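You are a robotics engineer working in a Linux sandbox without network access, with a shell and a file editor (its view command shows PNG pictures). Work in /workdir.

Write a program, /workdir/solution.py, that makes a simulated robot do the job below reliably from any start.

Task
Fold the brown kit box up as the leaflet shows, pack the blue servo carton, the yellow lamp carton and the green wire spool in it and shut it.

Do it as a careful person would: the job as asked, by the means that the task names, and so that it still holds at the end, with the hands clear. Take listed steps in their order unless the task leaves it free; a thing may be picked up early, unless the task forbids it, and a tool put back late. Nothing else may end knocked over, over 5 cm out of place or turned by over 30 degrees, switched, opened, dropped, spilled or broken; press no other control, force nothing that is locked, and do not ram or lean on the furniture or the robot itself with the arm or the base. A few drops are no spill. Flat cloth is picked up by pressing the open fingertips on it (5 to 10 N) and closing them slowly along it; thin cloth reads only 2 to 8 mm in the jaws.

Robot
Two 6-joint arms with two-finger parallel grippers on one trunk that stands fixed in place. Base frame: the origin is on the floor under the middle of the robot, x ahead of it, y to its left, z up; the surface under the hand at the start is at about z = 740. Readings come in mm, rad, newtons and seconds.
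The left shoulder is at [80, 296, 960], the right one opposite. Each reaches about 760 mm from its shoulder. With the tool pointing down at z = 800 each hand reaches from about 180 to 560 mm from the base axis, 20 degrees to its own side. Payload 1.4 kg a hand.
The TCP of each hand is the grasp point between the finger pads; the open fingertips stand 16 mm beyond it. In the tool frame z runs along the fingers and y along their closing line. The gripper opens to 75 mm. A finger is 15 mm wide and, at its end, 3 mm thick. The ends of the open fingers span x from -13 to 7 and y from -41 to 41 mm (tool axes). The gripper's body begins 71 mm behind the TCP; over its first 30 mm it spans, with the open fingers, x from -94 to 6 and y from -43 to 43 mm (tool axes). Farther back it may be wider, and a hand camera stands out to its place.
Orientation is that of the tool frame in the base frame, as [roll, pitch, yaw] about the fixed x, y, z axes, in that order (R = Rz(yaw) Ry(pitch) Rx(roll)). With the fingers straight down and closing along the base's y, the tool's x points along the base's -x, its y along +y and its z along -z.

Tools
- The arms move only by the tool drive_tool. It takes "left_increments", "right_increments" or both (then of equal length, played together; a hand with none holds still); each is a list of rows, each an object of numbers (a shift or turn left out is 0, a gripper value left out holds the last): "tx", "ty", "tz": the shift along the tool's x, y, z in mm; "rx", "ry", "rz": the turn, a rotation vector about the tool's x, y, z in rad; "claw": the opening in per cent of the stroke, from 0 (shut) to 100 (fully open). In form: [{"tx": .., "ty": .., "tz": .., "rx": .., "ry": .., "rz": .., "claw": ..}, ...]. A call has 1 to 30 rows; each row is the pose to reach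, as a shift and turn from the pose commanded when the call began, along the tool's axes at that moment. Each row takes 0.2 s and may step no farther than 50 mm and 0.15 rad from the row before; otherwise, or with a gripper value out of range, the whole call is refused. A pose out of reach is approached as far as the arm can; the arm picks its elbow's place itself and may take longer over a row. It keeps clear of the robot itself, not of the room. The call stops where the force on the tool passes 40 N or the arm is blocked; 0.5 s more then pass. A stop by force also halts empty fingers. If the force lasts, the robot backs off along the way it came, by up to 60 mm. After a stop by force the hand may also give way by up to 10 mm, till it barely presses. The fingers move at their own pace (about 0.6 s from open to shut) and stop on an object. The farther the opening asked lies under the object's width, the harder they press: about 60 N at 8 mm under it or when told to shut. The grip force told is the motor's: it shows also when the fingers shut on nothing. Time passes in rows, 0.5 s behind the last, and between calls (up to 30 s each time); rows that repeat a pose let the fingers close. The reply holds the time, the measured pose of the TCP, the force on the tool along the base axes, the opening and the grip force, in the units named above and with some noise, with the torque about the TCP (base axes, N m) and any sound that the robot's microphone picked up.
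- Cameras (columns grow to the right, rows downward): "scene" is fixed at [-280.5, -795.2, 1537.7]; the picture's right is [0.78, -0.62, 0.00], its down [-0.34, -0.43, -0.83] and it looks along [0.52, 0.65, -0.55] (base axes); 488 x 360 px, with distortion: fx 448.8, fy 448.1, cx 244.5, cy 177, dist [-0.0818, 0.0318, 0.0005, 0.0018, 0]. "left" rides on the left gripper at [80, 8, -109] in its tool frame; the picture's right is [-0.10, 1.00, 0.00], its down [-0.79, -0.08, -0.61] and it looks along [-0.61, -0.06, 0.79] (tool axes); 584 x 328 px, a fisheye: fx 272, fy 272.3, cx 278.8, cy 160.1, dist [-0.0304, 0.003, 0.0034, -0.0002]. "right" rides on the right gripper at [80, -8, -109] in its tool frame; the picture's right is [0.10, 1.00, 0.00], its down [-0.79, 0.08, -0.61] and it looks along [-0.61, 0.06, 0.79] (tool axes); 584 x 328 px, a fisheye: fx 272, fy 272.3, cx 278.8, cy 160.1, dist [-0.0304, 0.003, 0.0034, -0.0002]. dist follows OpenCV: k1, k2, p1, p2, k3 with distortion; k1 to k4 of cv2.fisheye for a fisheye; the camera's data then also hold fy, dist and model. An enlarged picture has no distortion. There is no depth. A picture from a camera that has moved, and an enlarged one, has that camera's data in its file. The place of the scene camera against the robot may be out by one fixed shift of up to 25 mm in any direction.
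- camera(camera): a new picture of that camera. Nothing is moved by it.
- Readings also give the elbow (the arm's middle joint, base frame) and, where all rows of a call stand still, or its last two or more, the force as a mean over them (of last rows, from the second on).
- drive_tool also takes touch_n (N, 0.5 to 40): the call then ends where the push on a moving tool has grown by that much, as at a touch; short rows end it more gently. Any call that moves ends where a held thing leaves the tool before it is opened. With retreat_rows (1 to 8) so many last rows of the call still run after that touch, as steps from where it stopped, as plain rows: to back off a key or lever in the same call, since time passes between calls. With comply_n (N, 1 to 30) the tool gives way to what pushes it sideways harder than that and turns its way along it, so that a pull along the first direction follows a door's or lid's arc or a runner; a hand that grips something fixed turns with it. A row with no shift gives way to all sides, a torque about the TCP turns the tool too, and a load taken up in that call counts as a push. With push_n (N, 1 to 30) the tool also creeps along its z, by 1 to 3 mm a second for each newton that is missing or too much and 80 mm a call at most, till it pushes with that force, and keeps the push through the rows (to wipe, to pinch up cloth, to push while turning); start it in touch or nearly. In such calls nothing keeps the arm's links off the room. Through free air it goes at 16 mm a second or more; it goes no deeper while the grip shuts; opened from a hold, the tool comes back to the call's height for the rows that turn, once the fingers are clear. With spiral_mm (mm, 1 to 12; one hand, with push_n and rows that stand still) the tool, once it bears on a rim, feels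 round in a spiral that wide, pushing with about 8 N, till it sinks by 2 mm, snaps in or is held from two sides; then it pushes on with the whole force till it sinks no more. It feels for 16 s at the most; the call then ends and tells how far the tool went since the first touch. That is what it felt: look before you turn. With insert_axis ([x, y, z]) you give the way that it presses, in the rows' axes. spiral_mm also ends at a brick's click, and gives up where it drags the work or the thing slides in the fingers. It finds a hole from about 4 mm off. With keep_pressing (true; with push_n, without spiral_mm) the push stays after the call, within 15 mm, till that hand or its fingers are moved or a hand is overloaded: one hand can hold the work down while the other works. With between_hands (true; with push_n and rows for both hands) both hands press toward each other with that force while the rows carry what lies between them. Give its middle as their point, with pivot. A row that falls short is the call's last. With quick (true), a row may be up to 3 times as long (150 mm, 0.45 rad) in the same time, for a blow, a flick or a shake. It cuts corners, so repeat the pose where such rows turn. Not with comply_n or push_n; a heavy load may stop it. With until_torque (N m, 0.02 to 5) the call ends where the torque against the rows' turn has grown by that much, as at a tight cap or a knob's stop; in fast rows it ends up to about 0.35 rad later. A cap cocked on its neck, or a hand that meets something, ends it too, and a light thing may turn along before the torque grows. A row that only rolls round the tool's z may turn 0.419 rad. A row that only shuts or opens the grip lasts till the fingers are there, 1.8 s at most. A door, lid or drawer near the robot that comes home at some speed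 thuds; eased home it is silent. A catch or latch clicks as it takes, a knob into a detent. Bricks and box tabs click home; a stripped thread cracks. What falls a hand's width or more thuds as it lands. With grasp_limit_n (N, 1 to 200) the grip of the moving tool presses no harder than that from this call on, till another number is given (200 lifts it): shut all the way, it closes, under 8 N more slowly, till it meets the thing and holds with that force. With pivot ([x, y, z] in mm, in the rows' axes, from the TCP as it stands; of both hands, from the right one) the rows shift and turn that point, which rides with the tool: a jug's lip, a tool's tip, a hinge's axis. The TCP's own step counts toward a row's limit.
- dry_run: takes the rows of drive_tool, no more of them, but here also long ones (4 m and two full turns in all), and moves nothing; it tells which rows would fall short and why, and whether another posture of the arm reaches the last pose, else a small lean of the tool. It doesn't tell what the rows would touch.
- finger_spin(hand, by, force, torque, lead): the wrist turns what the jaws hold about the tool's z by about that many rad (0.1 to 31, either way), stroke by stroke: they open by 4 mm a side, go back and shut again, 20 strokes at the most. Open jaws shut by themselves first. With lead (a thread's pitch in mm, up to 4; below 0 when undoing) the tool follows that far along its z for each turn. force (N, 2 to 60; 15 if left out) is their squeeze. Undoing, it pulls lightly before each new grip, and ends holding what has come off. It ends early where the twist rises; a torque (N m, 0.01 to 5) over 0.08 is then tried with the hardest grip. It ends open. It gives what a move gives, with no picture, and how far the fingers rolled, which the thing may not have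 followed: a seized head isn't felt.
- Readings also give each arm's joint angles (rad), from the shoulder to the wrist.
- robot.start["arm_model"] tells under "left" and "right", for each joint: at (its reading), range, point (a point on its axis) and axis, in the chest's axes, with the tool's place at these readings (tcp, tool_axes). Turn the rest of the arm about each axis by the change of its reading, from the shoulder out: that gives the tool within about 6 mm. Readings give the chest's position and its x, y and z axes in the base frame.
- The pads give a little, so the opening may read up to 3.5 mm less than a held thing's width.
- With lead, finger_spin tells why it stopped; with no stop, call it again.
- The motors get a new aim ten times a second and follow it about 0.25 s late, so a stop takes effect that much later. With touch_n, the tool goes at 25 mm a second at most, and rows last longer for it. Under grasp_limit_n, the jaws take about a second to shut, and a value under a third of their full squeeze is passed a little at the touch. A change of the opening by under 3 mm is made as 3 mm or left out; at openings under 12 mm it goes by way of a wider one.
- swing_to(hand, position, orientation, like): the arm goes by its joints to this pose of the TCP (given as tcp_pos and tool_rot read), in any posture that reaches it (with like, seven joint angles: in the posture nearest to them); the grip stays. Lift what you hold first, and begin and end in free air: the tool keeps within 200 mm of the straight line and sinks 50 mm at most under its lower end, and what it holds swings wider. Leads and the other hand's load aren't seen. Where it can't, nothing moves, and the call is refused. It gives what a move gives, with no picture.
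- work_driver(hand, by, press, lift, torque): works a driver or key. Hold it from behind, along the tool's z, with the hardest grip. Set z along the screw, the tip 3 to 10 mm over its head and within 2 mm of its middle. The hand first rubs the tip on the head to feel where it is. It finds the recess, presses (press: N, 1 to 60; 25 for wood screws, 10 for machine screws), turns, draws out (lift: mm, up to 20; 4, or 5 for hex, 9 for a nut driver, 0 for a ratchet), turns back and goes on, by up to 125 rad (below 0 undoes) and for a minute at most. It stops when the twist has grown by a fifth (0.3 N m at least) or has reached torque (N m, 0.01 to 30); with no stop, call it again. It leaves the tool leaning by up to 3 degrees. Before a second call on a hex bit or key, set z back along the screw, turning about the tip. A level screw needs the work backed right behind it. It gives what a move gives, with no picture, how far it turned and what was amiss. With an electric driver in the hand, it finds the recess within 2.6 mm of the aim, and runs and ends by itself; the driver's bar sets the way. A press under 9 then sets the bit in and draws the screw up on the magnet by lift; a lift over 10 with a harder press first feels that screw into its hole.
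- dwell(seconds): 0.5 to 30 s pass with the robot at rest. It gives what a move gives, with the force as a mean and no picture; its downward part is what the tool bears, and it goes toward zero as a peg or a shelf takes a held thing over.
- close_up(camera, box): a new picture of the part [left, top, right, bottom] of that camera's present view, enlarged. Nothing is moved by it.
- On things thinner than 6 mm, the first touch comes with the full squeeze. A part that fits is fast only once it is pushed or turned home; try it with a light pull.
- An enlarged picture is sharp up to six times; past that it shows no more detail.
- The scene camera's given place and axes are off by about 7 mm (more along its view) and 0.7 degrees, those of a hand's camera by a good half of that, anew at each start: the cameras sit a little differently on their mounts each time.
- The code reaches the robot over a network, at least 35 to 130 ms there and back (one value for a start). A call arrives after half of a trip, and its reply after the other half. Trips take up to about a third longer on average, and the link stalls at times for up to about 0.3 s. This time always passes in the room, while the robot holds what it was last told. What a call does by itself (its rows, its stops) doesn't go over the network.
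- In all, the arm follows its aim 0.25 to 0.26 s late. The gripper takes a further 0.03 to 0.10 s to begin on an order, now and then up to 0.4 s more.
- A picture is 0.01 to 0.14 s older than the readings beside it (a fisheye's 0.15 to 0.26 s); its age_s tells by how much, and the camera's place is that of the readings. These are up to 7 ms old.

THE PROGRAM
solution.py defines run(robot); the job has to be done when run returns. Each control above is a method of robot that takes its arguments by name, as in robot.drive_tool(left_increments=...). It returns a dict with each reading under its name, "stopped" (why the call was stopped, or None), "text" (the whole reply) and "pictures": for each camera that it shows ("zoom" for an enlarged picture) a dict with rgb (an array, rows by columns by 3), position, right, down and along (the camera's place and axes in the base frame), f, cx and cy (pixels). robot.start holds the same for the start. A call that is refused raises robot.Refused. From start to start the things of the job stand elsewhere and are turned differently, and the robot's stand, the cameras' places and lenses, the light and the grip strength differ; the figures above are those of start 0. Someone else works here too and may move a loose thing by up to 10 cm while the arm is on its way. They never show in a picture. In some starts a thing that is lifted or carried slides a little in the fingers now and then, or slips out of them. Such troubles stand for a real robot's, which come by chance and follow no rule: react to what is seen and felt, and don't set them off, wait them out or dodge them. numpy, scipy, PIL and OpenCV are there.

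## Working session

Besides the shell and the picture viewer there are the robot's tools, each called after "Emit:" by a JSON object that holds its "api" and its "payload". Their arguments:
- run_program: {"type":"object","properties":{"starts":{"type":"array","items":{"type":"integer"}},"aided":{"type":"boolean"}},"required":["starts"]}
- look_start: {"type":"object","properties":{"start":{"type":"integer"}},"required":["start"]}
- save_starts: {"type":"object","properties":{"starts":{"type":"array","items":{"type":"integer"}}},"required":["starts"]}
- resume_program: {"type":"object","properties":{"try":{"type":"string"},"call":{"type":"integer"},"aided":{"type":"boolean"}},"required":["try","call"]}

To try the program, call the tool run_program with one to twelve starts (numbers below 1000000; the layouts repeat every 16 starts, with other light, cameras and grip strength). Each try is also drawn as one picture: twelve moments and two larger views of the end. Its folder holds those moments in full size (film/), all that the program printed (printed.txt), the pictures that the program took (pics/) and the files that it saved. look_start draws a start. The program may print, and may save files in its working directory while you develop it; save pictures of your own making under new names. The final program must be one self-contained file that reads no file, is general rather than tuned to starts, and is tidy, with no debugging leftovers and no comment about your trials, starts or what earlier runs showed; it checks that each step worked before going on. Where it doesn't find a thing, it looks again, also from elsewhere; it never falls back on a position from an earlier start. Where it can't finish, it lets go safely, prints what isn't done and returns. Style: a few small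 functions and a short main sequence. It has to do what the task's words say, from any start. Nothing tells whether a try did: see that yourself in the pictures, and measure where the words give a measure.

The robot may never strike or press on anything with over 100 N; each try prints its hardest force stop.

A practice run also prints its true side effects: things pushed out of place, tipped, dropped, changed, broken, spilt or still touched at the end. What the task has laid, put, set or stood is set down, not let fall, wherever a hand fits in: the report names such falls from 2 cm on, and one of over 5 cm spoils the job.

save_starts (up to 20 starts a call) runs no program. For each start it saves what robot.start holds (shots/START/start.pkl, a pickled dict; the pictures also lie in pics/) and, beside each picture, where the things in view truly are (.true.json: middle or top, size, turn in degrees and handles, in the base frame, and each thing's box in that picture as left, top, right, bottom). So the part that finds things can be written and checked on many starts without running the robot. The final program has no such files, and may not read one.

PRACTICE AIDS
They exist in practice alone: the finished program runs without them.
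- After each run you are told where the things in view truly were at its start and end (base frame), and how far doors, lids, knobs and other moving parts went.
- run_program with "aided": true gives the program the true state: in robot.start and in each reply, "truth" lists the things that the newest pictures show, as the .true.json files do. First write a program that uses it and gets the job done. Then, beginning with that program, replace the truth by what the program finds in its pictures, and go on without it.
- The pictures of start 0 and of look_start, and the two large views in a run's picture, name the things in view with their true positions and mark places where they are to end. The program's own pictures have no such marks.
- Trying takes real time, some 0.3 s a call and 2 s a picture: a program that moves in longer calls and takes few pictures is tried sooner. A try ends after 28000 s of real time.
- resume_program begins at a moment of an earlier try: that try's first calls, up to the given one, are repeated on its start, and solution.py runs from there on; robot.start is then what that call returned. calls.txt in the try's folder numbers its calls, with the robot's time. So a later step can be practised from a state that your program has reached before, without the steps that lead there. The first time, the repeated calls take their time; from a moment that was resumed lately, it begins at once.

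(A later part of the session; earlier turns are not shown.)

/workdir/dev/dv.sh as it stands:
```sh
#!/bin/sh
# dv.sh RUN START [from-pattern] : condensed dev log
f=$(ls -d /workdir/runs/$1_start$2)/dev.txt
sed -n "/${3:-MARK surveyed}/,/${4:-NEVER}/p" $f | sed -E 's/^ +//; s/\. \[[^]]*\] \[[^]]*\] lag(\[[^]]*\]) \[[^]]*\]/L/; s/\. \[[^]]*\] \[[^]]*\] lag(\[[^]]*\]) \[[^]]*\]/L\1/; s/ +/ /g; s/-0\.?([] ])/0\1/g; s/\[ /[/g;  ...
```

```bash
cd /workdir/dev; ./dv.sh 067 0 | cut -c1-330 | head -150
```

```text
MARK surveyed 97.7 (429,-19,163) 
PRY right side
plan (429,-19,163) 0.74 right
see14 r t106 95/5 (429,-20,163) T (432,-23,163)  ;along 0.0 lean -18 side -1 tilt 42 ;. squeezed w66  ;. tilted w49 rs28
see15 r t122 102/5 (436,-24,162) rs24 T (438,-27,162) 
TURN right side
plan (436,-24,162) 0.05 right
see16 r t127 108/9 (437,-23,163) T (438,-27,162)  ;. pinched right side [39.9 36.3 1.4] [-0.43, -0.0, -0.9] w7 rs46 ;. carried w2 rs61
see17 r t145 125/16 (440,-24,162) rs50 T (441,-26,162) 
PUSH right side 147
plan (440,-24,162) 0.37 left
see18 r t151 121/4 (440,-24,162) T (441,-26,162)  ;hold right [-49.7 52.8 2.3] [0.08, -0.15, -0.98]
see19 l t160 78/7 (440,-22,162) T (441,-26,162)  ;work left [[-0.0, -1.0, -0.0], [-0.5, 0.0, -0.87], [140.27, -1.0, 30.52]]
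L 
L 
L rs72
L rs104
L rs134
L rs141 rfe-12 rbe-12 ;. held rs144 rfe-22 rbe-22
see20 l t188 202/42 (438,-21,162) l-3 rs83 rbe-6 llw-2 T (441,-26,162) rfe-8 | amiss l rfe
PRY left side
plan (438,-21,162) 0.6 right
see21 r t196 116/13 (439,-25,162) rfe-12 T (441,-26,162) rfe-8  ;along -58.0 lean 18 side 1 tilt 42 ;. squeezed w68 rfe-8 llw0 ;. tilted w48 rfe-8 ls19 llw0
see22 r t214 132/1 (434,-23,162) rfe-9 ls19 T (436,-27,162) 
PRY left side
plan (434,-23,162) 0.6 right
see23 r t219 120/12 (434,-25,162) T (436,-27,162)  ;along -58.0 lean 18 side 1 tilt 42 ;. squeezed w70 llw0 ;. tilted w43 ls52 llw0
see24 r t238 138/1 (413,-17,162) ls31 T (414,-22,161) 
TURN left side
plan (413,-17,162) -0.54 right way [[381.0, -59.0, 148.0]]
SLIDE [-32. -42. -13.] right side left 0.95
see25 l t253 104/85 (410,-16,162) T (414,-22,161) | amiss b lf ;. pinched right side [9.8 -15.1 -2.4] [-0.08, 0.01, -1.0] w2  ;. carried w2 
see26 l t266 152/10 (380,-55,150) rs83 T (383,-59,150) 
plan (380,-55,150) -0.12 right
see27 r t277 117/7 (379,-55,150) T (383,-59,150)  ;. pinched left side [30.1 -50.3 -1.2] [0.38, -0.31, -0.87] w3 ls63 ;. carried w3 ls60
see28 r t291 132/3 (376,-50,151) ls54 T (378,-54,150) 
PUSH left side 147
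plan (376,-50,151) 0.21 right
see29 l t304 84/5 (376,-50,150) T (378,-54,150)  ;hold left [50.3 -36.6 4.9] [-0.08, -0.15, -0.98]
see30 r t311 118/15 (375,-49,151) T (378,-54,150)  ;work right [[0.4, -0.81, 0.43], [0.43, -0.25, -0.87], [-140.6, 3.19, 30.71]]
L 
L 
L ls75
L ls111
L ls112
L ls135
L ls144 lfe-18 lbe-18 ;. held ls148 lfe-33 lbe-33
see31 r t341 70/24 (374,-50,151) lbe-3 T (378,-54,150) lfe-15 lbe-15 | amiss lfe lbe
see32 r t352 114/6 (375,-51,150) lfe-16 lbe-15 T (378,-54,150) 
MARK sides 355.0 (375,-51,150) rs85 rfe-9 rbe-9 ls88 lfe-16 lbe-15
PRY inner wall
plan (375,-51,150) 0.83 left
see33 l t363 129/19 (375,-51,150) T (378,-54,150) | amiss b ;along 0.0 lean -12 side -1 tilt 42 ;. squeezed w70  ;. tilted w57 wt41 iw13
see34 l t380 190/24 (373,-56,151) wt15 rs82 T (374,-59,150) | amiss l
PRY inner wall
plan (373,-56,151) 0.82 left
see35 l t384 130/12 (371,-57,150) T (374,-59,150)  ;along 0.0 lean -12 side -1 tilt 42 ;. squeezed w66  ;. tilted w46 wt51 iw12
see36 l t401 240/33 (362,-70,151) wt28 T (365,-71,151) iw5 | amiss l
PUSH left back ear
plan (362,-70,151) 0.39 right
see37 l t408 223/18 (362,-69,151) T (365,-71,151) iw5  ;hold left [25.2 -51.6 4.1] [-0.18, 0.29, -0.94]
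see38 r t416 121/41 (361,-68,151) T (365,-71,151) iw5 | amiss b ;work right [[0.95, 0.09, 0.3], [0.31, -0.18, -0.93], [-130.99, 113.13, 57.13]]
L iw5
L iw5
L iw5 lbe4
L iw5 lbe27
L iw5 lbe52
L iw5 lbe76
L iw5 lbe101
L iw5 ls84 lbe127
L iw5 ls84 lbe126
L iw5 ls82 lbe140
L iw5 ls81 lbe146 ;. held iw5 ls81 lbe146
see39 r t443 164/10 (362,-67,151) T (365,-71,151) iw5 
PUSH right front ear
plan (362,-67,151) 0.9 left
see40 r t455 133/20 (362,-68,151) rs85 T (365,-71,151) iw5  ;hold right [33.6 53.3 3.2] [0.15, -0.09, -0.99]
see41 l t462 116/2 (363,-70,151) T (365,-71,151) iw5  ;work left [[0.47, 0.77, 0.44], [-0.02, 0.5, -0.86], [144.18, -107.3, 44.53]]
L iw5
L iw5
L iw5 rs94 rfe1
L wt24 iw5 rs98 rfe1
L wt22 iw5 rs123 rfe-2
L wt22 iw5 rs128 rfe-2
L wt21 iw5 rs88 rfe-4
L wt21 iw5 rfe-4
L wt21 iw5 rfe-4
L wt21 iw5 rfe-4
L wt21 iw5 rfe-4
L wt21 iw5 rfe-4
L wt21 iw5 rfe-4
L wt21 iw5 rfe-4 ;. held wt21 iw5 rfe-4
see42 l t492 256/19 (363,-72,149) rs83 rfe-5 T (366,-75,148) wt21 iw5 
PUSH right front ear
plan (363,-72,149) 0.86 left
see43 r t500 137/5 (364,-72,149) T (366,-75,148) wt21 iw5  ;hold right [-31.2 38.1 2.3] [-0.15, -0.09, -0.99]
see44 l t507 116/7 (365,-73,149) T (366,-75,148) wt21 iw5  ;work left [[0.64, 0.71, 0.28], [-0.19, 0.5, -0.84], [141.83, -113.29, 40.25]]
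L wt21 iw5
L wt21 iw5
L wt21 iw5 rs100 rfe1
L wt21 iw5 rs104 rfe0
L wt20 iw5 rs135
L wt20 iw5 rs136
L wt20 iw5 rs87
L wt20 iw5
L wt20 iw5
L wt20 iw5
L wt20 iw5
L wt20 iw5
L wt20 iw5
L wt20 iw5 ;. held wt20 iw5
see45 l t537 201/3 (363,-72,148) rs83 rfe-4 T (366,-75,148) wt20 iw5 
PUSH right front ear
plan (363,-72,148) 0.81 left
see46 r t549 145/11 (364,-72,149) T (366,-75,148) wt20 iw5  ;hold right [-22.6 33.8 2.] [-0.01, 0.0, -1.0]
see47 l t556 129/4 (364,-74,148) T (366,-75,148) wt20 iw5  ;work left [[0.45, 0.78, 0.44], [-0.04, 0.51, -0.86], [136.08, -116.34, 53.27]]
L wt20 iw5
L wt20 iw5
L wt20 iw5 rs98 rfe1
L wt20 iw5 rs101 rfe0
L wt20 iw5 rs125 rfe-2
L wt20 iw5 rs126 rfe-2
L wt20 iw5
L wt20 iw5
L wt20 iw5
L wt20 iw5
L wt20 iw5
L wt20 iw5
L wt20 iw5
L wt20 iw5 ;. held wt20 iw5
see48 l t587 266/21 (362,-72,148) rs83 rfe-5 T (366,-75,148) wt20 iw5 
PUSH right front ear
plan (362,-72,148) 0.89 left
see49 r t595 146/2 (364,-73,148) T (366,-75,148) wt20 iw5  ;hold right [-17.9 51.9 2.] [-0.0, -0.0, -1.0]
see50 l t608 113/4 (364,-74,148) T (366,-75,148) wt20 iw5  ;work left [[0.21, 0.86, 0.47], [-0.18, 0.51, -0.84], [129.65, -120.87, 40.67]]
L wt20 iw5
L wt20 iw5
L wt20 iw5 rs92 rfe1
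L wt20 iw5 rs98 rfe1
L wt20 iw5 rs124 rfe-1
L wt19 iw5 rs93
L wt19 iw5
L wt19 iw5
L wt19 iw5
L wt19 iw5
L wt19 iw5
L wt19 iw5 ;. held wt19 iw5
see51 l t635 118/8 (366,-76,147) rs83 rfe-3 T (368,-77,146) wt19 iw5 
PUSH right front ear
```

```bash
cd /workdir/dev; ./dv.sh 067 2 | cut -c1-330 | head -60;  echo ======; ./dv.sh 067 7 | cut -c1-250 | head -70
```

```text
MARK surveyed 97.3 (410,-103,197) 
PRY right side
plan (410,-103,197) 0.59 right
see14 r t108 92/2 (410,-102,197) T (414,-106,198)  ;along -38.66666666666667 lean 0 side -1 tilt 28 ;. squeezed w66  ;. tilted w50 rs5
see15 r t124 173/17 (410,-103,197) rs4 T (412,-106,198) 
PRY right side
plan (410,-103,197) 0.58 right
see16 r t129 92/4 (408,-102,198) T (412,-106,198)  ;along -38.66666666666667 lean 0 side -1 tilt 28 ;. squeezed w67  ;. tilted w52 rs15
see17 r t148 153/20 (410,-103,197) T (414,-106,198) | amiss lbe llw
PRY right side
plan (410,-103,197) 0.61 right
see18 r t157 97/1 (410,-101,197) T (414,-106,198)  ;along -38.66666666666667 lean 0 side -1 tilt 28 ;. squeezed w67  ;. tilted w54 rs53
see19 r t175 173/7 (414,-102,196) T (418,-104,197) 
TURN right side
plan (414,-102,196) -0.44 left way [[414.0, -80.0, 159.0]]
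TROUBLE the box cannot be slid
see20 r t183 123/5 (413,-100,197) T (418,-104,197) 
TURN right side
plan (413,-100,197) -0.49 left way [[407.0, -77.0, 160.0]]
TROUBLE the box cannot be slid
see21 l t191 153/14 (414,-101,196) T (418,-104,197) 
TURN right side
plan (414,-101,196) -0.45 left way [[406.0, -84.0, 162.0]]
TROUBLE the box cannot be slid
see22 r t196 134/4 (413,-101,197) T (418,-104,197) llw0 
TURN right side
plan (413,-101,197) -0.44 left way [[416.0, -82.0, 158.0]]
TROUBLE the box cannot be slid
TROUBLE folding the right side (the box cannot be slid)
MARK end 198.1 (413,-101,197) rs24 llw-4
======

MARK surveyed 107.8 (425,-68,141) 
PRY right side
plan (425,-68,141) 0.89 right
see14 r t116 111/7 (425,-68,141) T (428,-64,141)  ;along 38.66666666666666 lean 0 side -1 tilt 42 ;. squeezed w68  ;. tilted w43 rs9
see15 r t134 117/2 (424,-67,141) T (425,-62,141) 
PRY right side
plan (424,-67,141) 0.9 right
see16 r t138 112/9 (423,-66,141) T (425,-62,141)  ;along 38.66666666666666 lean 0 side -1 tilt 42 ;. squeezed w64 
SAYS 148.9 stopped in row 9 (right hand): the force on the tool passed its limit at 40 N (the readings are from after the stop); the commanded pose is now the measured one ;. tilted w39 stopped in row 9 (right hand): rs27
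see17 r t157 175/8 (437,-78,141) rs26 T (439,-73,142) 
TURN right side
plan (437,-78,141) 0.13 right
see18 r t163 108/5 (438,-79,141) T (439,-73,142)  ;. pinched right side [36.8 27.4 -4.4] [-0.47, -0.01, -0.88] w2 rs58 ;. carried w2 rs60
see19 r t182 162/13 (442,-82,141) rs53 T (445,-76,142) 
PUSH right side 147
plan (442,-82,141) 0.65 left
see20 r t187 124/2 (443,-82,142) T (445,-76,142)  ;hold right [-27. 49.6 2.6] [0.08, -0.15, -0.99]
see21 l t195 73/5 (444,-82,142) T (445,-76,142)  ;work left [[-0.0, 1.0, 0.0], [-0.34, 0.0, -0.94], [139.31, 1.0, 31.06]]
L 
L 
L rs79
L rs88
L 
L 
L  ;. held 
see22 l t221 119/9 (441,-81,142) rs43 T (445,-76,142) 
PUSH right side 147
plan (441,-81,142) -inf None
TRANSFER yellow lamp carton 0.65 left ([-0.24, 0.01, -0.97], '(479,438,303)')
see23 nothing
item yellow lamp carton 1 (549,187,279) 0.3 ;. grasped ([551.0, 189.0, 750.0], -81.0, 0) w35  ;. set ([551.0, 189.0, 750.0], -82.0, 0) w35 
see24 nothing
item yellow lamp carton 1 (479,436,304) 0.3
plan (441,-81,142) -inf None
TRANSFER blue servo carton 0.69 left ([0.13, 0.0, -0.99], '(399,334,233)')
see25 nothing
item blue servo carton 1 (520,279,18) 0.7 ;. grasped ([525.0, 281.0, 751.0], -162.0, 0) w41  ;. set ([526.0, 279.0, 753.0], -162.0, 0) w41 
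see26 nothing
item blue servo carton 1 (401,336,54) 0.7
plan (441,-81,142) -inf None
TRANSFER green wire spool -0.67 left ([0.67, 0.25, -0.7], '(568,279,247)')
see27 nothing
item green wire spool 1 (696,155,70) 0.3
plan (441,-81,142) -inf None
TROUBLE the work is out of reach
see28 r t358 118/2 (442,-80,142) T (445,-76,142) 
PUSH right side 147
plan (442,-80,142) -inf None
TRANSFER green wire spool -0.46 left ([0.16, -0.7, -0.69], '(605,291,192)')
see29 nothing
item green wire spool 1 (695,155,70) 0.2
plan (442,-80,142) -inf None
TRANSFER blue servo carton 0.86 left ([0.01, -0.03, -1.0], '(409,335,232)')
see30 nothing
item blue servo carton 1 (401,336,54) 0.7 ;. grasped ([405.0, 337.0, 751.0], -126.0, 0) w41  ;. set ([403.0, 339.0, 751.0], -126.0, 0) w41 
see31 nothing
item blue servo carton 1 (408,338,52) 0.7
plan (442,-80,142) -inf None
TRANSFER yellow lamp carton 0.8 left ([-0.0, 0.05, -1.0], '(504,448,291)')
see32 nothing
item yellow lamp carton 1 (479,435,304) 0.3 ;. grasped ([482.0, 436.0, 750.0], -56.0, 0) w35  ;. set ([480.0, 435.0, 750.0], -58.0, 0) w35 
see33 nothing
item yellow lamp carton 1 (504,446,290) 0.3
plan (442,-80,142) -inf None
TROUBLE the work is out of reach
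see34 l t494 164/7 (442,-79,142) T (445,-76,142) 
PUSH right side 147
plan (442,-79,142) -inf None
TRANSFER green wire spool -0.43 left ([0.14, -0.71, -0.69], '(575,336,153)')
```

```bash
cd /workdir/runs; ls 059_start0 067_start0; for r in 059_start0 059_start3 059_start2 059_start10 064_start3 067_start0 067_start3 067_start9 067_start10; do echo $r; grep -A5 -E "^PUSH .* ear" $r/dev.txt | grep -E "PUSH|work" | paste - - | cut -c1-170 | head -7; done
```

```text
059_start0:
calls.txt
dev.txt
ears.pkl
end.pkl
film
film.png
front.pkl
log.pkl
packed.pkl
pics
pried.pkl
printed.txt
raised.pkl
sides.pkl
solution.py
surveyed.pkl
wings.pkl

067_start0:
calls.txt
dev.txt
end.pkl
film
film.png
log.pkl
pics
printed.txt
sides.pkl
solution.py
surveyed.pkl
059_start0
PUSH left back ear	  work right [[0.73, 0.68, -0.03], [0.36, -0.42, -0.83], [-126.52, 118.45, 53.53]]
PUSH right front ear	  work left [[0.46, 0.84, 0.3], [-0.02, 0.35, -0.94], [145.02, -106.57, 46.44]]
PUSH right back ear	PUSH left front ear
  work left [[0.96, -0.0, 0.28], [0.23, 0.55, -0.8], [-135.81, -115.26, 35.98]]	
059_start3
PUSH left back ear	  work right [[0.95, -0.02, 0.31], [0.3, -0.24, -0.93], [-126.26, 119.38, 54.51]]
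PUSH right front ear	  work left [[0.07, 0.87, 0.49], [-0.26, 0.49, -0.83], [130.88, -118.78, 44.21]]
PUSH right back ear	PUSH left front ear
  work left [[0.88, 0.15, 0.45], [0.36, 0.41, -0.84], [-133.13, -117.35, 48.49]]	
059_start2
PUSH left back ear	  work right [[0.95, -0.02, 0.3], [0.29, -0.22, -0.93], [-129.57, 113.92, 56.8]]
PUSH right front ear	  work left [[0.09, 0.97, 0.23], [-0.3, 0.25, -0.92], [130.29, -116.37, 44.41]]
PUSH right back ear	PUSH left front ear
  work left [[0.96, 0.08, 0.27], [0.19, 0.52, -0.83], [-140.09, -111.44, 39.55]]	
059_start10
PUSH left back ear	  work right [[0.94, -0.14, 0.3], [0.26, -0.24, -0.93], [-128.19, 114.75, 51.72]]
PUSH left back ear	  work right [[0.94, 0.26, 0.24], [0.33, -0.4, -0.85], [-68.35, 109.01, 60.62]]
PUSH right front ear	  work left [[0.31, 0.91, 0.27], [-0.36, 0.38, -0.86], [139.57, -110.03, 41.26]]
PUSH right back ear	PUSH left front ear
  work left [[0.75, -0.66, -0.07], [0.39, 0.53, -0.76], [-136.47, -114.8, 33.59]]	
064_start3
PUSH left back ear	  work right [[0.86, 0.45, 0.25], [0.38, -0.22, -0.9], [-136.17, 91.06, 58.25]]
067_start0
PUSH left back ear	  work right [[0.95, 0.09, 0.3], [0.31, -0.18, -0.93], [-130.99, 113.13, 57.13]]
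PUSH right front ear	  work left [[0.47, 0.77, 0.44], [-0.02, 0.5, -0.86], [144.18, -107.3, 44.53]]
PUSH right front ear	  work left [[0.64, 0.71, 0.28], [-0.19, 0.5, -0.84], [141.83, -113.29, 40.25]]
PUSH right front ear	  work left [[0.45, 0.78, 0.44], [-0.04, 0.51, -0.86], [136.08, -116.34, 53.27]]
PUSH right front ear	  work left [[0.21, 0.86, 0.47], [-0.18, 0.51, -0.84], [129.65, -120.87, 40.67]]
PUSH right front ear	  work left [[0.18, 0.86, 0.47], [-0.2, 0.5, -0.84], [127.45, -119.59, 41.7]]
PUSH right front ear	  work left [[0.72, 0.64, 0.27], [-0.14, 0.51, -0.85], [145.18, -114.07, 40.61]]
067_start3
PUSH left back ear	  work right [[0.93, 0.19, 0.31], [0.34, -0.18, -0.92], [-126.52, 118.12, 53.03]]
PUSH right front ear	  work left [[0.26, 0.85, 0.46], [-0.15, 0.51, -0.85], [134.06, -112.08, 41.11]]
PUSH right front ear	  work left [[0.15, 0.87, 0.47], [-0.21, 0.5, -0.84], [128.21, -120.72, 40.82]]
PUSH right front ear	  work left [[0.15, 0.87, 0.48], [-0.21, 0.5, -0.84], [128.26, -120.42, 41.37]]
PUSH right front ear	  work left [[0.2, 0.86, 0.47], [-0.18, 0.5, -0.84], [128.97, -116.44, 44.84]]
PUSH right back ear	PUSH left front ear
  work left [[0.94, -0.22, 0.27], [0.35, 0.53, -0.77], [-131.73, -116.69, 37.24]]	
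067_start9
PUSH left back ear	  work right [[0.95, -0.12, 0.29], [0.27, -0.21, -0.94], [-131.72, 99.11, 59.68]]
PUSH left back ear	  work right [[-0.84, 0.31, -0.44], [0.29, -0.41, -0.86], [-64.68, 115.7, 51.08]]
PUSH right front ear	  work left [[0.31, 0.83, 0.46], [-0.12, 0.51, -0.85], [136.7, -109.73, 39.66]]
PUSH right front ear	  work left [[0.05, 0.97, 0.22], [-0.3, 0.23, -0.92], [127.6, -117.75, 42.52]]
PUSH right front ear	  work left [[0.18, 0.94, 0.29], [-0.41, 0.34, -0.85], [129.43, -115.32, 40.84]]
PUSH right front ear	  work left [[0.11, 0.95, 0.3], [-0.43, 0.32, -0.85], [127.73, -116.52, 41.36]]
PUSH right front ear	  work left [[0.08, 0.95, 0.3], [-0.44, 0.3, -0.84], [127.75, -118.75, 42.32]]
067_start10
PUSH left back ear	  work right [[0.33, 0.93, 0.13], [0.38, -0.01, -0.93], [-131.43, 112.28, 52.02]]
PUSH right front ear	  work left [[-0.02, 0.97, 0.23], [-0.32, 0.21, -0.92], [133.22, -109.81, 42.33]]
PUSH right front ear	  work left [[0.03, 0.95, 0.3], [-0.45, 0.27, -0.85], [127.4, -114.47, 42.84]]
PUSH right front ear	PUSH right front ear
PUSH right front ear	  work left [[-0.44, 0.9, 0.08], [-0.34, -0.08, -0.94], [119.38, -111.09, 45.92]]
PUSH right front ear	  work left [[0.25, 0.93, 0.28], [-0.38, 0.36, -0.85], [131.41, -113.84, 47.31]]
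PUSH right front ear	  work left [[0.19, 0.94, 0.28], [-0.4, 0.33, -0.85], [129.62, -115.28, 45.16]]
```

```bash
cd /workdir/runs; sed -n '/PUSH right front ear/,/see42/p' 067_start0/dev.txt | head -30; sed -n '/PUSH right side 147/,/see22/p' 067_start7/dev.txt | head -20
```

```text
PUSH right front ear
  plan (362,-67,151) 0.9 left way None
    see40 r t455 133/20 (362,-68,151) rs85 | true (365,-71,151) iw5 
  hold right [33.6 53.3  3.2] [0.15, -0.09, -0.99]
    see41 l t462 116/2 (363,-70,151)  | true (365,-71,151) iw5 
  work left [[0.47, 0.77, 0.44], [-0.02, 0.5, -0.86], [144.18, -107.3, 44.53]]
     . [0. 0. 0.] [0. 0. 0.] lag[-0.8 -0.4  0.3] [-0. -0.  0.]   iw5
     . [0. 0. 0.] [-0.  -0.1  0.1] lag[-0.6 -1.6 -0.6] [-0.  -0.1  0. ]   iw5
     . [-0.3  0.1  0. ] [-0.  -0.4  0.1] lag[-7.3 -1.8 -0.3] [ 0.4 -0.5  0. ]   iw5 rs94 rfe1
     . [-0.3  0.1  0. ] [-0.6 -0.4 -0. ] lag[-3.2 -0.4 -0.4] [ 0.9 -1.   0.1]   wt24 iw5 rs98 rfe1
     . [-0.5  0.4  0.1] [-0.9 -0.3 -0.2] lag[-15.9   3.5   4.9] [ 0.5 -0.6 -0.1]   wt22 iw5 rs123 rfe-2
     . [-0.5  0.4  0.1] [-2.1  0.4 -0.2] lag[-6.1  2.6  3.1] [-0.1  0.8  0. ]   wt22 iw5 rs128 rfe-2
     . [-0.4  1.   0. ] [-2.6  0.7 -0. ] lag[16.1 -6.8 -8.5] [-0.2  1.   0.2]   wt21 iw5 rs88 rfe-4
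     . [-0.4  1.   0. ] [-1.4 -0.1 -0.5] lag[12.9 -3.6 -4.5] [-0.2  0.9  0.3]   wt21 iw5 rfe-4
     . [ 0.1  1.4 -0. ] [-0.3 -0.8 -0.5] lag[ 1.3 -3.2 -0.6] [0.  1.8 0.2]   wt21 iw5 rfe-4
     . [ 0.9  1.4 -0.1] [-0.2 -1.3 -0.3] lag[-7.1 -2.   1.9] [-0.5  2.1 -0. ]   wt21 iw5 rfe-4
     . [ 0.9  1.4 -0.1] [-0.6 -1.5 -0.1] lag[-2.  -1.6 -0.5] [-0.2  1.8 -0. ]   wt21 iw5 rfe-4
     . [ 1.8  1.  -0.2] [-0.7 -1.7 -0.1] lag[-7.2  1.9  3. ] [-0.6  2.  -0. ]   wt21 iw5 rfe-4
     . [ 1.8  1.  -0.2] [-1.3 -1.5  0. ] lag[-5.1  0.2  2.1] [-0.1  1.7 -0.1]   wt21 iw5 rfe-4
     . [ 2.1  0.7 -0.2] [-1.6 -1.5  0.2] lag[-4.1  1.5  2.8] [-0.4  1.7 -0. ]   wt21 iw5 rfe-4
     . held   wt21 iw5 rfe-4
    see42 l t492 256/19 (363,-72,149) rs83 rfe-5 | true (366,-75,148) wt21 iw5 
PUSH right front ear
  plan (363,-72,149) 0.86 left way None
    see43 r t500 137/5 (364,-72,149)  | true (366,-75,148) wt21 iw5 
  hold right [-31.2  38.1   2.3] [-0.15, -0.09, -0.99]
    see44 l t507 116/7 (365,-73,149)  | true (366,-75,148) wt21 iw5 
  work left [[0.64, 0.71, 0.28], [-0.19, 0.5, -0.84], [141.83, -113.29, 40.25]]
     . [0. 0. 0.] [0. 0. 0.] lag[-0.3 -0.6 -0.7] [-0. -0.  0.]   wt21 iw5
     . [0. 0. 0.] [-0.  -0.  -0.1] lag[-2.2 -1.   0.6] [-0.  -0.  -0.1]   wt21 iw5
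PUSH right side 147
  plan (442,-82,141) 0.65 left way None
    see20 r t187 124/2 (443,-82,142)  | true (445,-76,142)  
  hold right [-27.   49.6   2.6] [0.08, -0.15, -0.99]
    see21 l t195 73/5 (444,-82,142)  | true (445,-76,142)  
  work left [[-0.0, 1.0, 0.0], [-0.34, 0.0, -0.94], [139.31, 1.0, 31.06]]
     . [0. 0. 0.] [0. 0. 0.] lag[ 2.1  0.  -1.2] [0. 0. 0.]   
     . [0. 0. 0.] [ 0.1  0.  -0.1] lag[ 0.4 -0.8 -0.2] [-0.1  0.2 -0.1]   
     . [-2.1  0.   0.6] [ 0.1 -0.1 -0. ] lag[ 3.5  1.2 -0.7] [ 0.8 -0.5  0.2]   rs79
     . [-5.3 -0.  -1.3] [ 0.5 -0.   0.3] lag[15.7  0.9 -7.6] [ 1.8 -0.9  0.2]   rs88
     . [-5.3 -0.  -1.3] [ 1.6 -0.1  0.5] lag[ 29.7   2.6 -14.4] [ 1.5 -0.5  0.1]   
     . [-4.8 -0.  -4.8] [ 2.9 -0.   0.8] lag[-0.2  3.2  7.2] [ 1.  -0.6 -0.2]   
     . [ -8.2  -0.  -12.6] [ 2.5 -0.   1.7] lag[-1.2 11.3 20.2] [ 2.1 -0.3  0.2]   
     . held   
    see22 l t221 119/9 (441,-81,142) rs43 | true (445,-76,142)  
PUSH right side 147
  plan (441,-81,142) -inf None way None
TRANSFER yellow lamp carton 0.65 left ([-0.24, 0.01, -0.97], '(479,438,303)')
    see23 nothing
item yellow lamp carton 1 (549,187,279) 0.3
```

```bash
cd /workdir/runs; sed -n '/^def bend/,/^def twist/p' 059_start0/solution.py > /tmp/a.py; sed -n '/^def bend/,/^def twist/p' 067_start0/solution.py > /tmp/b.py; diff /tmp/a.py /tmp/b.py; for s in 0 3 2 10; do sed -n '/PUSH right front ear/,/held/p' 059_start$s/dev.txt | grep -E "^ +\. " | head -12 | sed -E 's/.*lag//; s/\] \[[^]]*\]/]/' | tr -s ' ' | tr '\n' ';'; echo; echo; done; for s in 3 9 10; do sed -n '/PUSH right front ear/,/held/p' 067_start$s/dev.txt | grep -E "^ +\. " | head -9 | sed -E 's/.*lag//; s/\] \[[^]]*\]/]/' | tr -s ' ' | tr '\n' ';'; echo; echo; done
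```

```text
1c1
< def bend(hand, stages, most, hold=HOLD, share=0.7):
---
> def bend(hand, stages, most, hold=HOLD, share=0.7, slack=np.inf):
18a19,22
>         if hand.opening() > width + 4.5:
>             hand.drive(linger(hand.plan(hand.goal, width, force + extra, TIP), 3))
>         if norm(lag) > slack or hand.opening() > width + 4.5:
>             raise Trouble("the card does not give way")
47c51
<     rig.reply = rig.robot.dwell(seconds=5 if peak > 120 else 0.5)
---
>     rig.ask("dwell", seconds=6 if peak > 120 else 0.5)
[-0.5 -2.3 0.6] ;[-1.3 -1.8 0.1] ;[-0.3 -0.7 -2.7] rfe12;[-0.3 -2.2 -0.3] rs89 rfe33;[-2.3 -0.1 1.3] rs89 rfe60;[-2.9 -1. 0.1] rs88 rfe96;[-2.3 -1. 0.2] rs78 rfe123;[-7.4 0.1 1.7] rs75 rfe154;[-4.2 -0.5 -0.2] rs75 rfe149;[-3.6 0.4 1.6] rs74 rfe160; . held rs74 rfe161;

[-2.8 -0.3 1.1] ;[-1.6 0.5 1. ] ;[-0. -3.1 -0.4] rfe12;[-3.1 -0.6 1.5] rs89 rfe31;[ 0.7 -0.7 -1. ] rs89 rfe66;[ 1.1 -2.1 -2.2] rfe97;[-2.4 -2.5 -0.8] rs78 rfe125;[-5.3 0.1 0.8] rs75 rfe152;[-3.7 1.6 0.9] rs75 rfe161; . held rs75 rfe161;

[-1.1 -0.1 1.3] wt-0;[-0.6 0. 0.5] wt-0;[-1.4 -1.3 -0.5] wt-0 rfe11;[-2.3 -0.3 1.2] wt-0 rs86 rfe34;[-0.8 -1.5 0.3] wt-0 rs86 rfe67;[-1. -2.5 -1.1] wt-0 rs85 rfe99;[-3. -3.2 -0.6] wt-0 rs78 rfe127;[-8.4 -0.7 3.3] wt-0 rs76 rfe158;[-6. -0.5 2. ] wt-0 rs76 rfe155;[-2. 2.1 -0.1] wt-0 rs75 rfe160; . held wt-0 rs75 rfe160;

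[-0.9 1. 0.5] ;[-0.7 0.5 0.5] ;[ 0.4 -1.3 0.4] rfe6;[-2.1 -1.4 1.2] rfe30;[-1.2 -1.7 0.7] rfe62;[-0.8 -2.2 -0.6] rfe94;[-2.6 -3.4 -0.6] rs81 rfe126;[-6.3 -1.7 2.8] rs80 rfe156;[-5.7 -1. 1.6] rs79 rfe154;[-3.2 1.3 1.5] rs78 rfe159; . held rs78 rfe160;

[-1.3 -0.7 1.2] ;[-1.8 -1.3 0.3] ;[-8.5 -2.2 0.9] rs92 rfe1;[-6.5 -2. 0.7] rs96 rfe1;[-18.4 2.5 4.8] rs123 rfe-1;[-15.4 2.3 6. ] rs129 rfe-2;[16.5 -5.3 -9.7] rs86 rfe-4;[14. -1.6 -3.5] rfe-4;[ 1.6 -2. 0.8] rfe-4;

[-0.3 -1.6 0.3] lfe-28;[-1.1 -1.7 1.1] lfe-28;[-6.7 -0.9 -0.4] rs91 rfe1 lfe-28;[-5.6 -0.7 0.3] rs92 rfe1 lfe-28;[-15.9 5.1 5.2] rs122 rfe-1 lfe-27;[-11.5 5.8 5.5] rs127 rfe-2 lfe-26;[12.5 -9.4 -9.9] wt20 rs91 rfe-4 lfe-25;[13.2 -5.3 -3.6] wt20 rfe-4 lfe-25;[ 2.3 -2.5 -0. ] wt20 rfe-4 lfe-25;

[-1.4 -2.8 1.1] ;[-2.8 -1.4 1.8] ;[-2.1 -0.9 0.1] rs89 rfe1;[-16.4 -0.1 2.5] wt22 rs110 rfe-0;[-13.5 -0.5 2.4] wt22 rs118 rfe-1;[-17.5 4.6 1.1] wt21 rs136 rfe-3;[-20.2 8.7 -2.2] wt20 rs137 rfe-3;[-13.2 10. -2.5] wt20 rs140;[-5.4 2.2 -3.4] wt20 rs138;
```

```bash
cd /workdir/dev; for s in 0 2 3 10; do echo "== $s"; ./dv.sh 059 $s "MARK ears" "MARK pried" | cut -c1-260; done; sed -n '/^def fold_ears/,/^def fold_lid/p' ../runs/059_start0/solution.py; grep -n "def fold_front" -A14 ../runs/059_start0/solution.py | head -30
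```

```text
== 0

MARK ears 505.3 (374,-43,193) rs72 rfe94 rbe96 ls74 lfe94 lbe90
PUSH right side 95
plan (374,-43,193) 0.01 right
see46 l t517 158/6 (376,-41,194) T (379,-44,193)  ;hold left [-55.4 -35.1 4.8] [-0.01, 0.35, -0.94]
see47 r t526 81/26 (378,-38,194) T (379,-44,193)  ;work right [[-0.0, 1.0, 0.0], [-0.17, 0.0, -0.98], [129.78, 1.0, 47.62]]
L 
L 
L rs92 ;. held rs92
see48 r t539 185/13 (378,-42,194) rs82 T (379,-44,194) 
PUSH left side 95
plan (378,-42,194) -0.22 right
see49 l t548 149/14 (377,-41,194) T (379,-44,194)  ;hold left [48.7 -41.8 3.2] [-0.09, 0.15, -0.98]
see50 r t556 92/20 (376,-40,194) T (379,-44,194)  ;work right [[-0.0, -0.98, 0.17], [-0.0, -0.17, -0.98], [-127.57, 1.79, 48.42]]
L 
L 
L ls92
L ls92 ;. held ls92
see51 r t569 124/5 (376,-41,193) T (378,-44,193) 
PRY inner wall
plan (376,-41,193) 0.77 right
see52 r t581 102/3 (375,-40,193) T (378,-44,193)  ;along 13.33333333333333 lean -12 side -1 tilt 42 ;. squeezed w68  ;. tilted w48 wt11
see53 r t598 127/13 (376,-50,194) T (379,-53,193) 
PRY inner wall
plan (376,-50,194) 0.81 right
see54 r t602 102/3 (377,-50,194) T (379,-53,193)  ;along 6.666666666666665 lean -12 side -1 tilt 42 ;. squeezed w67 wt11 ;. tilted w49 wt42 iw9 ls88 lfe92
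see55 r t619 162/12 (386,-68,196) rs82 T (388,-71,195) 
PRY inner wall
plan (386,-68,196) 0.86 right
see56 r t624 113/3 (385,-66,196) T (388,-71,195)  ;along 20.0 lean -6 side -1 tilt 42 ;. squeezed w68  ;. tilted w44 wt53 iw13 lfe86
see57 r t640 181/23 (395,-84,198) wt23 T (396,-86,197) lfe86 
MARK pried 642.4 (395,-84,198) wt23 rs82 rfe92 rbe97 ls85 lfe96 lbe89
== 2

MARK ears 683.1 (363,-71,198) wt-3 rs70 rfe96 rbe96 ls74 lfe94 lbe86
PUSH right side 95
plan (363,-71,198) -0.4 right way [[409.0, -82.0, 159.0]]
SLIDE [45. -11. -39.] right side left 0.9
see61 l t700 146/30 (362,-71,199) rs73 T (369,-73,199)  ;. pinched right side [9.6 9. -2.8] [-0.33, 0.11, -0.94] w2 wt0 rs70 ;. carried w2 wt0 rs70
see62 l t712 117/39 (406,-83,160) T (409,-87,160) | amiss lf rlw
plan (406,-83,160) 0.71 left
see63 r t718 85/11 (405,-83,160) lfe97 T (409,-87,160)  ;hold right [-53.2 8.8 1.1] [-0.01, -0.17, -0.98]
see64 l t726 173/17 (407,-83,160) T (409,-87,160)  ;work left [[0.43, -0.87, -0.25], [-0.5, 0.0, -0.87], [137.62, -0.87, 43.17]]
L wt-0
L wt-0
L wt0 rs92 ;. held wt0 rs92
see65 l t740 212/13 (407,-83,160) rs83 T (409,-87,160) 
PUSH left side 95
plan (407,-83,160) 0.26 right
see66 l t748 126/14 (407,-84,160) T (409,-87,160)  ;hold left [55.5 -15.2 2.9] [-0.17, -0.0, -0.99]
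see67 r t755 137/3 (406,-83,160) T (409,-87,160)  ;work right [[0.49, -0.85, 0.17], [0.09, -0.15, -0.98], [-130.82, 1.55, 46.69]]
L wt0 iw-0
L wt0 iw-0
L wt0 iw0 ls92 ;. held wt0 iw0 ls92
see68 r t773 100/4 (405,-84,160) T (409,-87,160) 
PRY inner wall
plan (405,-84,160) 0.66 left
see69 l t783 121/7 (405,-83,160) T (409,-87,160)  ;along 0.0 lean -24 side -1 tilt 42 ;. squeezed w69 wt0 ;. tilted w52 wt14
see70 l t800 277/32 (403,-86,160) wt12 T (407,-89,161) | amiss l
PRY inner wall
plan (403,-86,160) 0.66 left
see71 l t803 131/9 (405,-84,160) T (407,-89,161)  ;along 0.0 lean -24 side -1 tilt 42 ;. squeezed w67 wt14 ;. tilted w47 wt49 iw12
see72 l t821 255/52 (401,-93,161) T (404,-95,161) | amiss l
MARK pried 823.0 (401,-93,161) wt22 iw3 rs83 rfe93 rbe96 ls86 lfe94 lbe86
== 3

MARK ears 531.8 (344,-76,196) rs69 rfe97 rbe96 ls73 lfe92 lbe88
PUSH right side 95
plan (344,-76,196) -0.88 right way [[419.0, -103.0, 161.0]]
SLIDE [75. -27. -35.] right side left 0.82
see48 l t542 153/19 (346,-75,196) T (351,-69,197) | amiss lf ;. pinched right side [9.4 -11.9 -5.5] [-0.15, 0.06, -0.99] w2 rs81 ;. carried w2 rs71
see49 l t556 202/11 (416,-98,161) T (418,-94,162) 
plan (416,-98,161) 0.68 left
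see50 r t566 155/8 (415,-98,161) T (418,-94,162)  ;hold right [-54.2 -48.4 4.5] [-0.09, -0.15, -0.98]
see51 l t580 102/5 (416,-98,161) T (418,-94,162)  ;work left [[-0.0, -1.0, -0.0], [-0.5, 0.0, -0.87], [131.38, -1.0, 48.1]]
L 
L 
L rs92
L rs92 ;. held rs92
see52 l t595 160/10 (416,-98,161) rs83 T (419,-94,162) 
PUSH left side 95
plan (416,-98,161) -0.04 right
see53 l t604 210/18 (416,-99,161) T (419,-94,162)  ;hold left [59.9 7.3 5.] [-0.35, 0.01, -0.94]
see54 r t612 114/4 (414,-98,161) T (419,-94,162)  ;work right [[0.5, -0.85, 0.15], [-0.0, -0.17, -0.98], [-132.72, 1.93, 43.55]]
L 
L 
L ls92
L ls92 ;. held ls92
see55 r t631 118/3 (414,-98,161) ls84 T (419,-94,162) 
PRY inner wall
plan (414,-98,161) 0.57 left
see56 l t638 110/9 (415,-99,161) T (419,-94,162)  ;along 0.0 lean -30 side -1 tilt 42 ;. squeezed w67  ;. tilted w48 wt32 iw13 rs86 rfe84
see57 l t656 193/21 (407,-108,161) wt11 rfe85 T (412,-103,162) 
PRY inner wall
plan (407,-108,161) 0.57 left
see58 l t660 117/7 (408,-108,162) T (412,-103,162)  ;along 0.0 lean -30 side -1 tilt 42 ;. squeezed w64  ;. tilted w47 wt46 iw14
see59 l t678 212/27 (401,-120,162) rfe81 T (406,-114,163) | amiss l
PRY inner wall
plan (401,-120,162) 0.64 right
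see60 r t688 116/3 (402,-118,162) T (406,-114,163)  ;along 6.666666666666665 lean -24 side -1 tilt 42 ;. squeezed w69 iw4 ;. tilted w44 wt49 iw16
see61 r t705 236/31 (395,-137,163) T (398,-132,163) | amiss l
MARK pried 707.2 (395,-137,163) wt26 rs82 rfe80 rbe96 ls84 lfe91 lbe87
== 10

MARK ears 576.2 (351,-72,206) rs73 rfe96 rbe96 ls74 lfe94 lbe94
PUSH right side 95
plan (351,-72,206) -0.4 right way [[408.0, -96.0, 165.0]]
SLIDE [57. -24. -41.] right side left 0.85
see52 l t587 145/28 (353,-70,206) T (354,-72,206) | amiss lf ;. pinched right side [8.4 -23.5 -1.] [-0.15, 0.08, -0.99] w2 rs82 ;. carried w2 
see53 l t601 183/10 (401,-93,165) T (404,-94,165) 
plan (401,-93,165) 0.54 left
see54 r t610 112/7 (401,-93,165) T (404,-94,165)  ;hold right [-45.7 19.6 2.3] [0.17, -0.3, -0.94]
see55 l t619 123/8 (402,-92,165) T (404,-94,165)  ;work left [[-0.03, -0.98, -0.17], [-0.3, 0.17, -0.94], [128.73, -3.72, 49.53]]
L 
L 
L rs92 ;. held rs92
see56 l t633 158/6 (401,-93,165) rs85 T (404,-94,165) 
PUSH left side 95
plan (401,-93,165) 0.08 right
see57 l t639 166/18 (401,-92,165) T (404,-94,165)  ;hold left [38.5 -35.1 3.7] [-0.34, 0.01, -0.94]
see58 r t647 136/5 (401,-93,165) T (404,-94,165)  ;work right [[0.5, -0.85, 0.15], [-0.0, -0.17, -0.98], [-132.63, 1.93, 43.71]]
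L 
L 
L ls92
L ls92 ;. held ls92
see59 r t661 137/5 (402,-94,164) T (403,-94,165) 
PRY inner wall
plan (402,-94,164) 0.61 left
see60 l t670 116/9 (400,-94,165) T (403,-94,165)  ;along 6.666666666666665 lean -24 side -1 tilt 42 ;. squeezed w67  ;. tilted w41 wt10
see61 l t689 147/22 (395,-96,163) wt11 T (397,-97,163) 
PRY inner wall
plan (395,-96,163) 0.64 left
see62 l t693 119/8 (393,-96,163) T (397,-97,163)  ;along 6.666666666666665 lean -24 side -1 tilt 42 ;. squeezed w68  ;. tilted w54 wt43 iw13 rfe89
see63 l t710 195/64 (387,-108,163) wt14 T (389,-109,163) rfe82 | amiss l rfe llw
PRY inner wall
plan (387,-108,163) 0.64 right
see64 r t721 116/0 (387,-109,163) rfe82 T (389,-109,163)  ;along 0.0 lean -24 side -1 tilt 42 ;. squeezed w68  ;. tilted w47 wt44 iw11
see65 r t739 244/18 (380,-127,163) T (382,-127,163) 
PRY inner wall
plan (380,-127,163) 0.79 right
see66 r t743 126/4 (380,-127,163) T (382,-127,163)  ;along 13.33333333333333 lean -12 side -1 tilt 42 ;. squeezed w68  ;. tilted w43 wt60 iw10
see67 r t760 188/8 (374,-146,164) T (377,-147,164) 
MARK pried 762.3 (374,-146,164) wt31 rs86 rfe81 rbe96 ls87 lfe95 lbe94
1851:def fold_front(rig):
1852-    def folded(*names):
1853-        return sum(rig.box.angles[name] for name in names)
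1854-
1855-    for name in SIDES:
1856-        fold(rig, name, 82, push_side, name, 95)
1857-    until(rig, "lifting the inner wall", lambda: folded(*FRONT) > 23, lambda: pry(rig, "inner wall"), 8)
1858-    mark(rig, 'pried')
1859-    until(rig, "locking the front wall", lambda: folded(*FRONT) > 250, lambda: roll_front(rig), 5)
1860-    mark(rig, 'front')
1861-
1862-
1863-def fold_lid(rig):
1864-    until(rig, "lifting the lid flap", lambda: sum(rig.box.angles[name] for name in BACK) > 26, lambda: pry(rig, "lid flap"), 8)
1865-    fold(rig, "back wall", 33, raise_lid)
```

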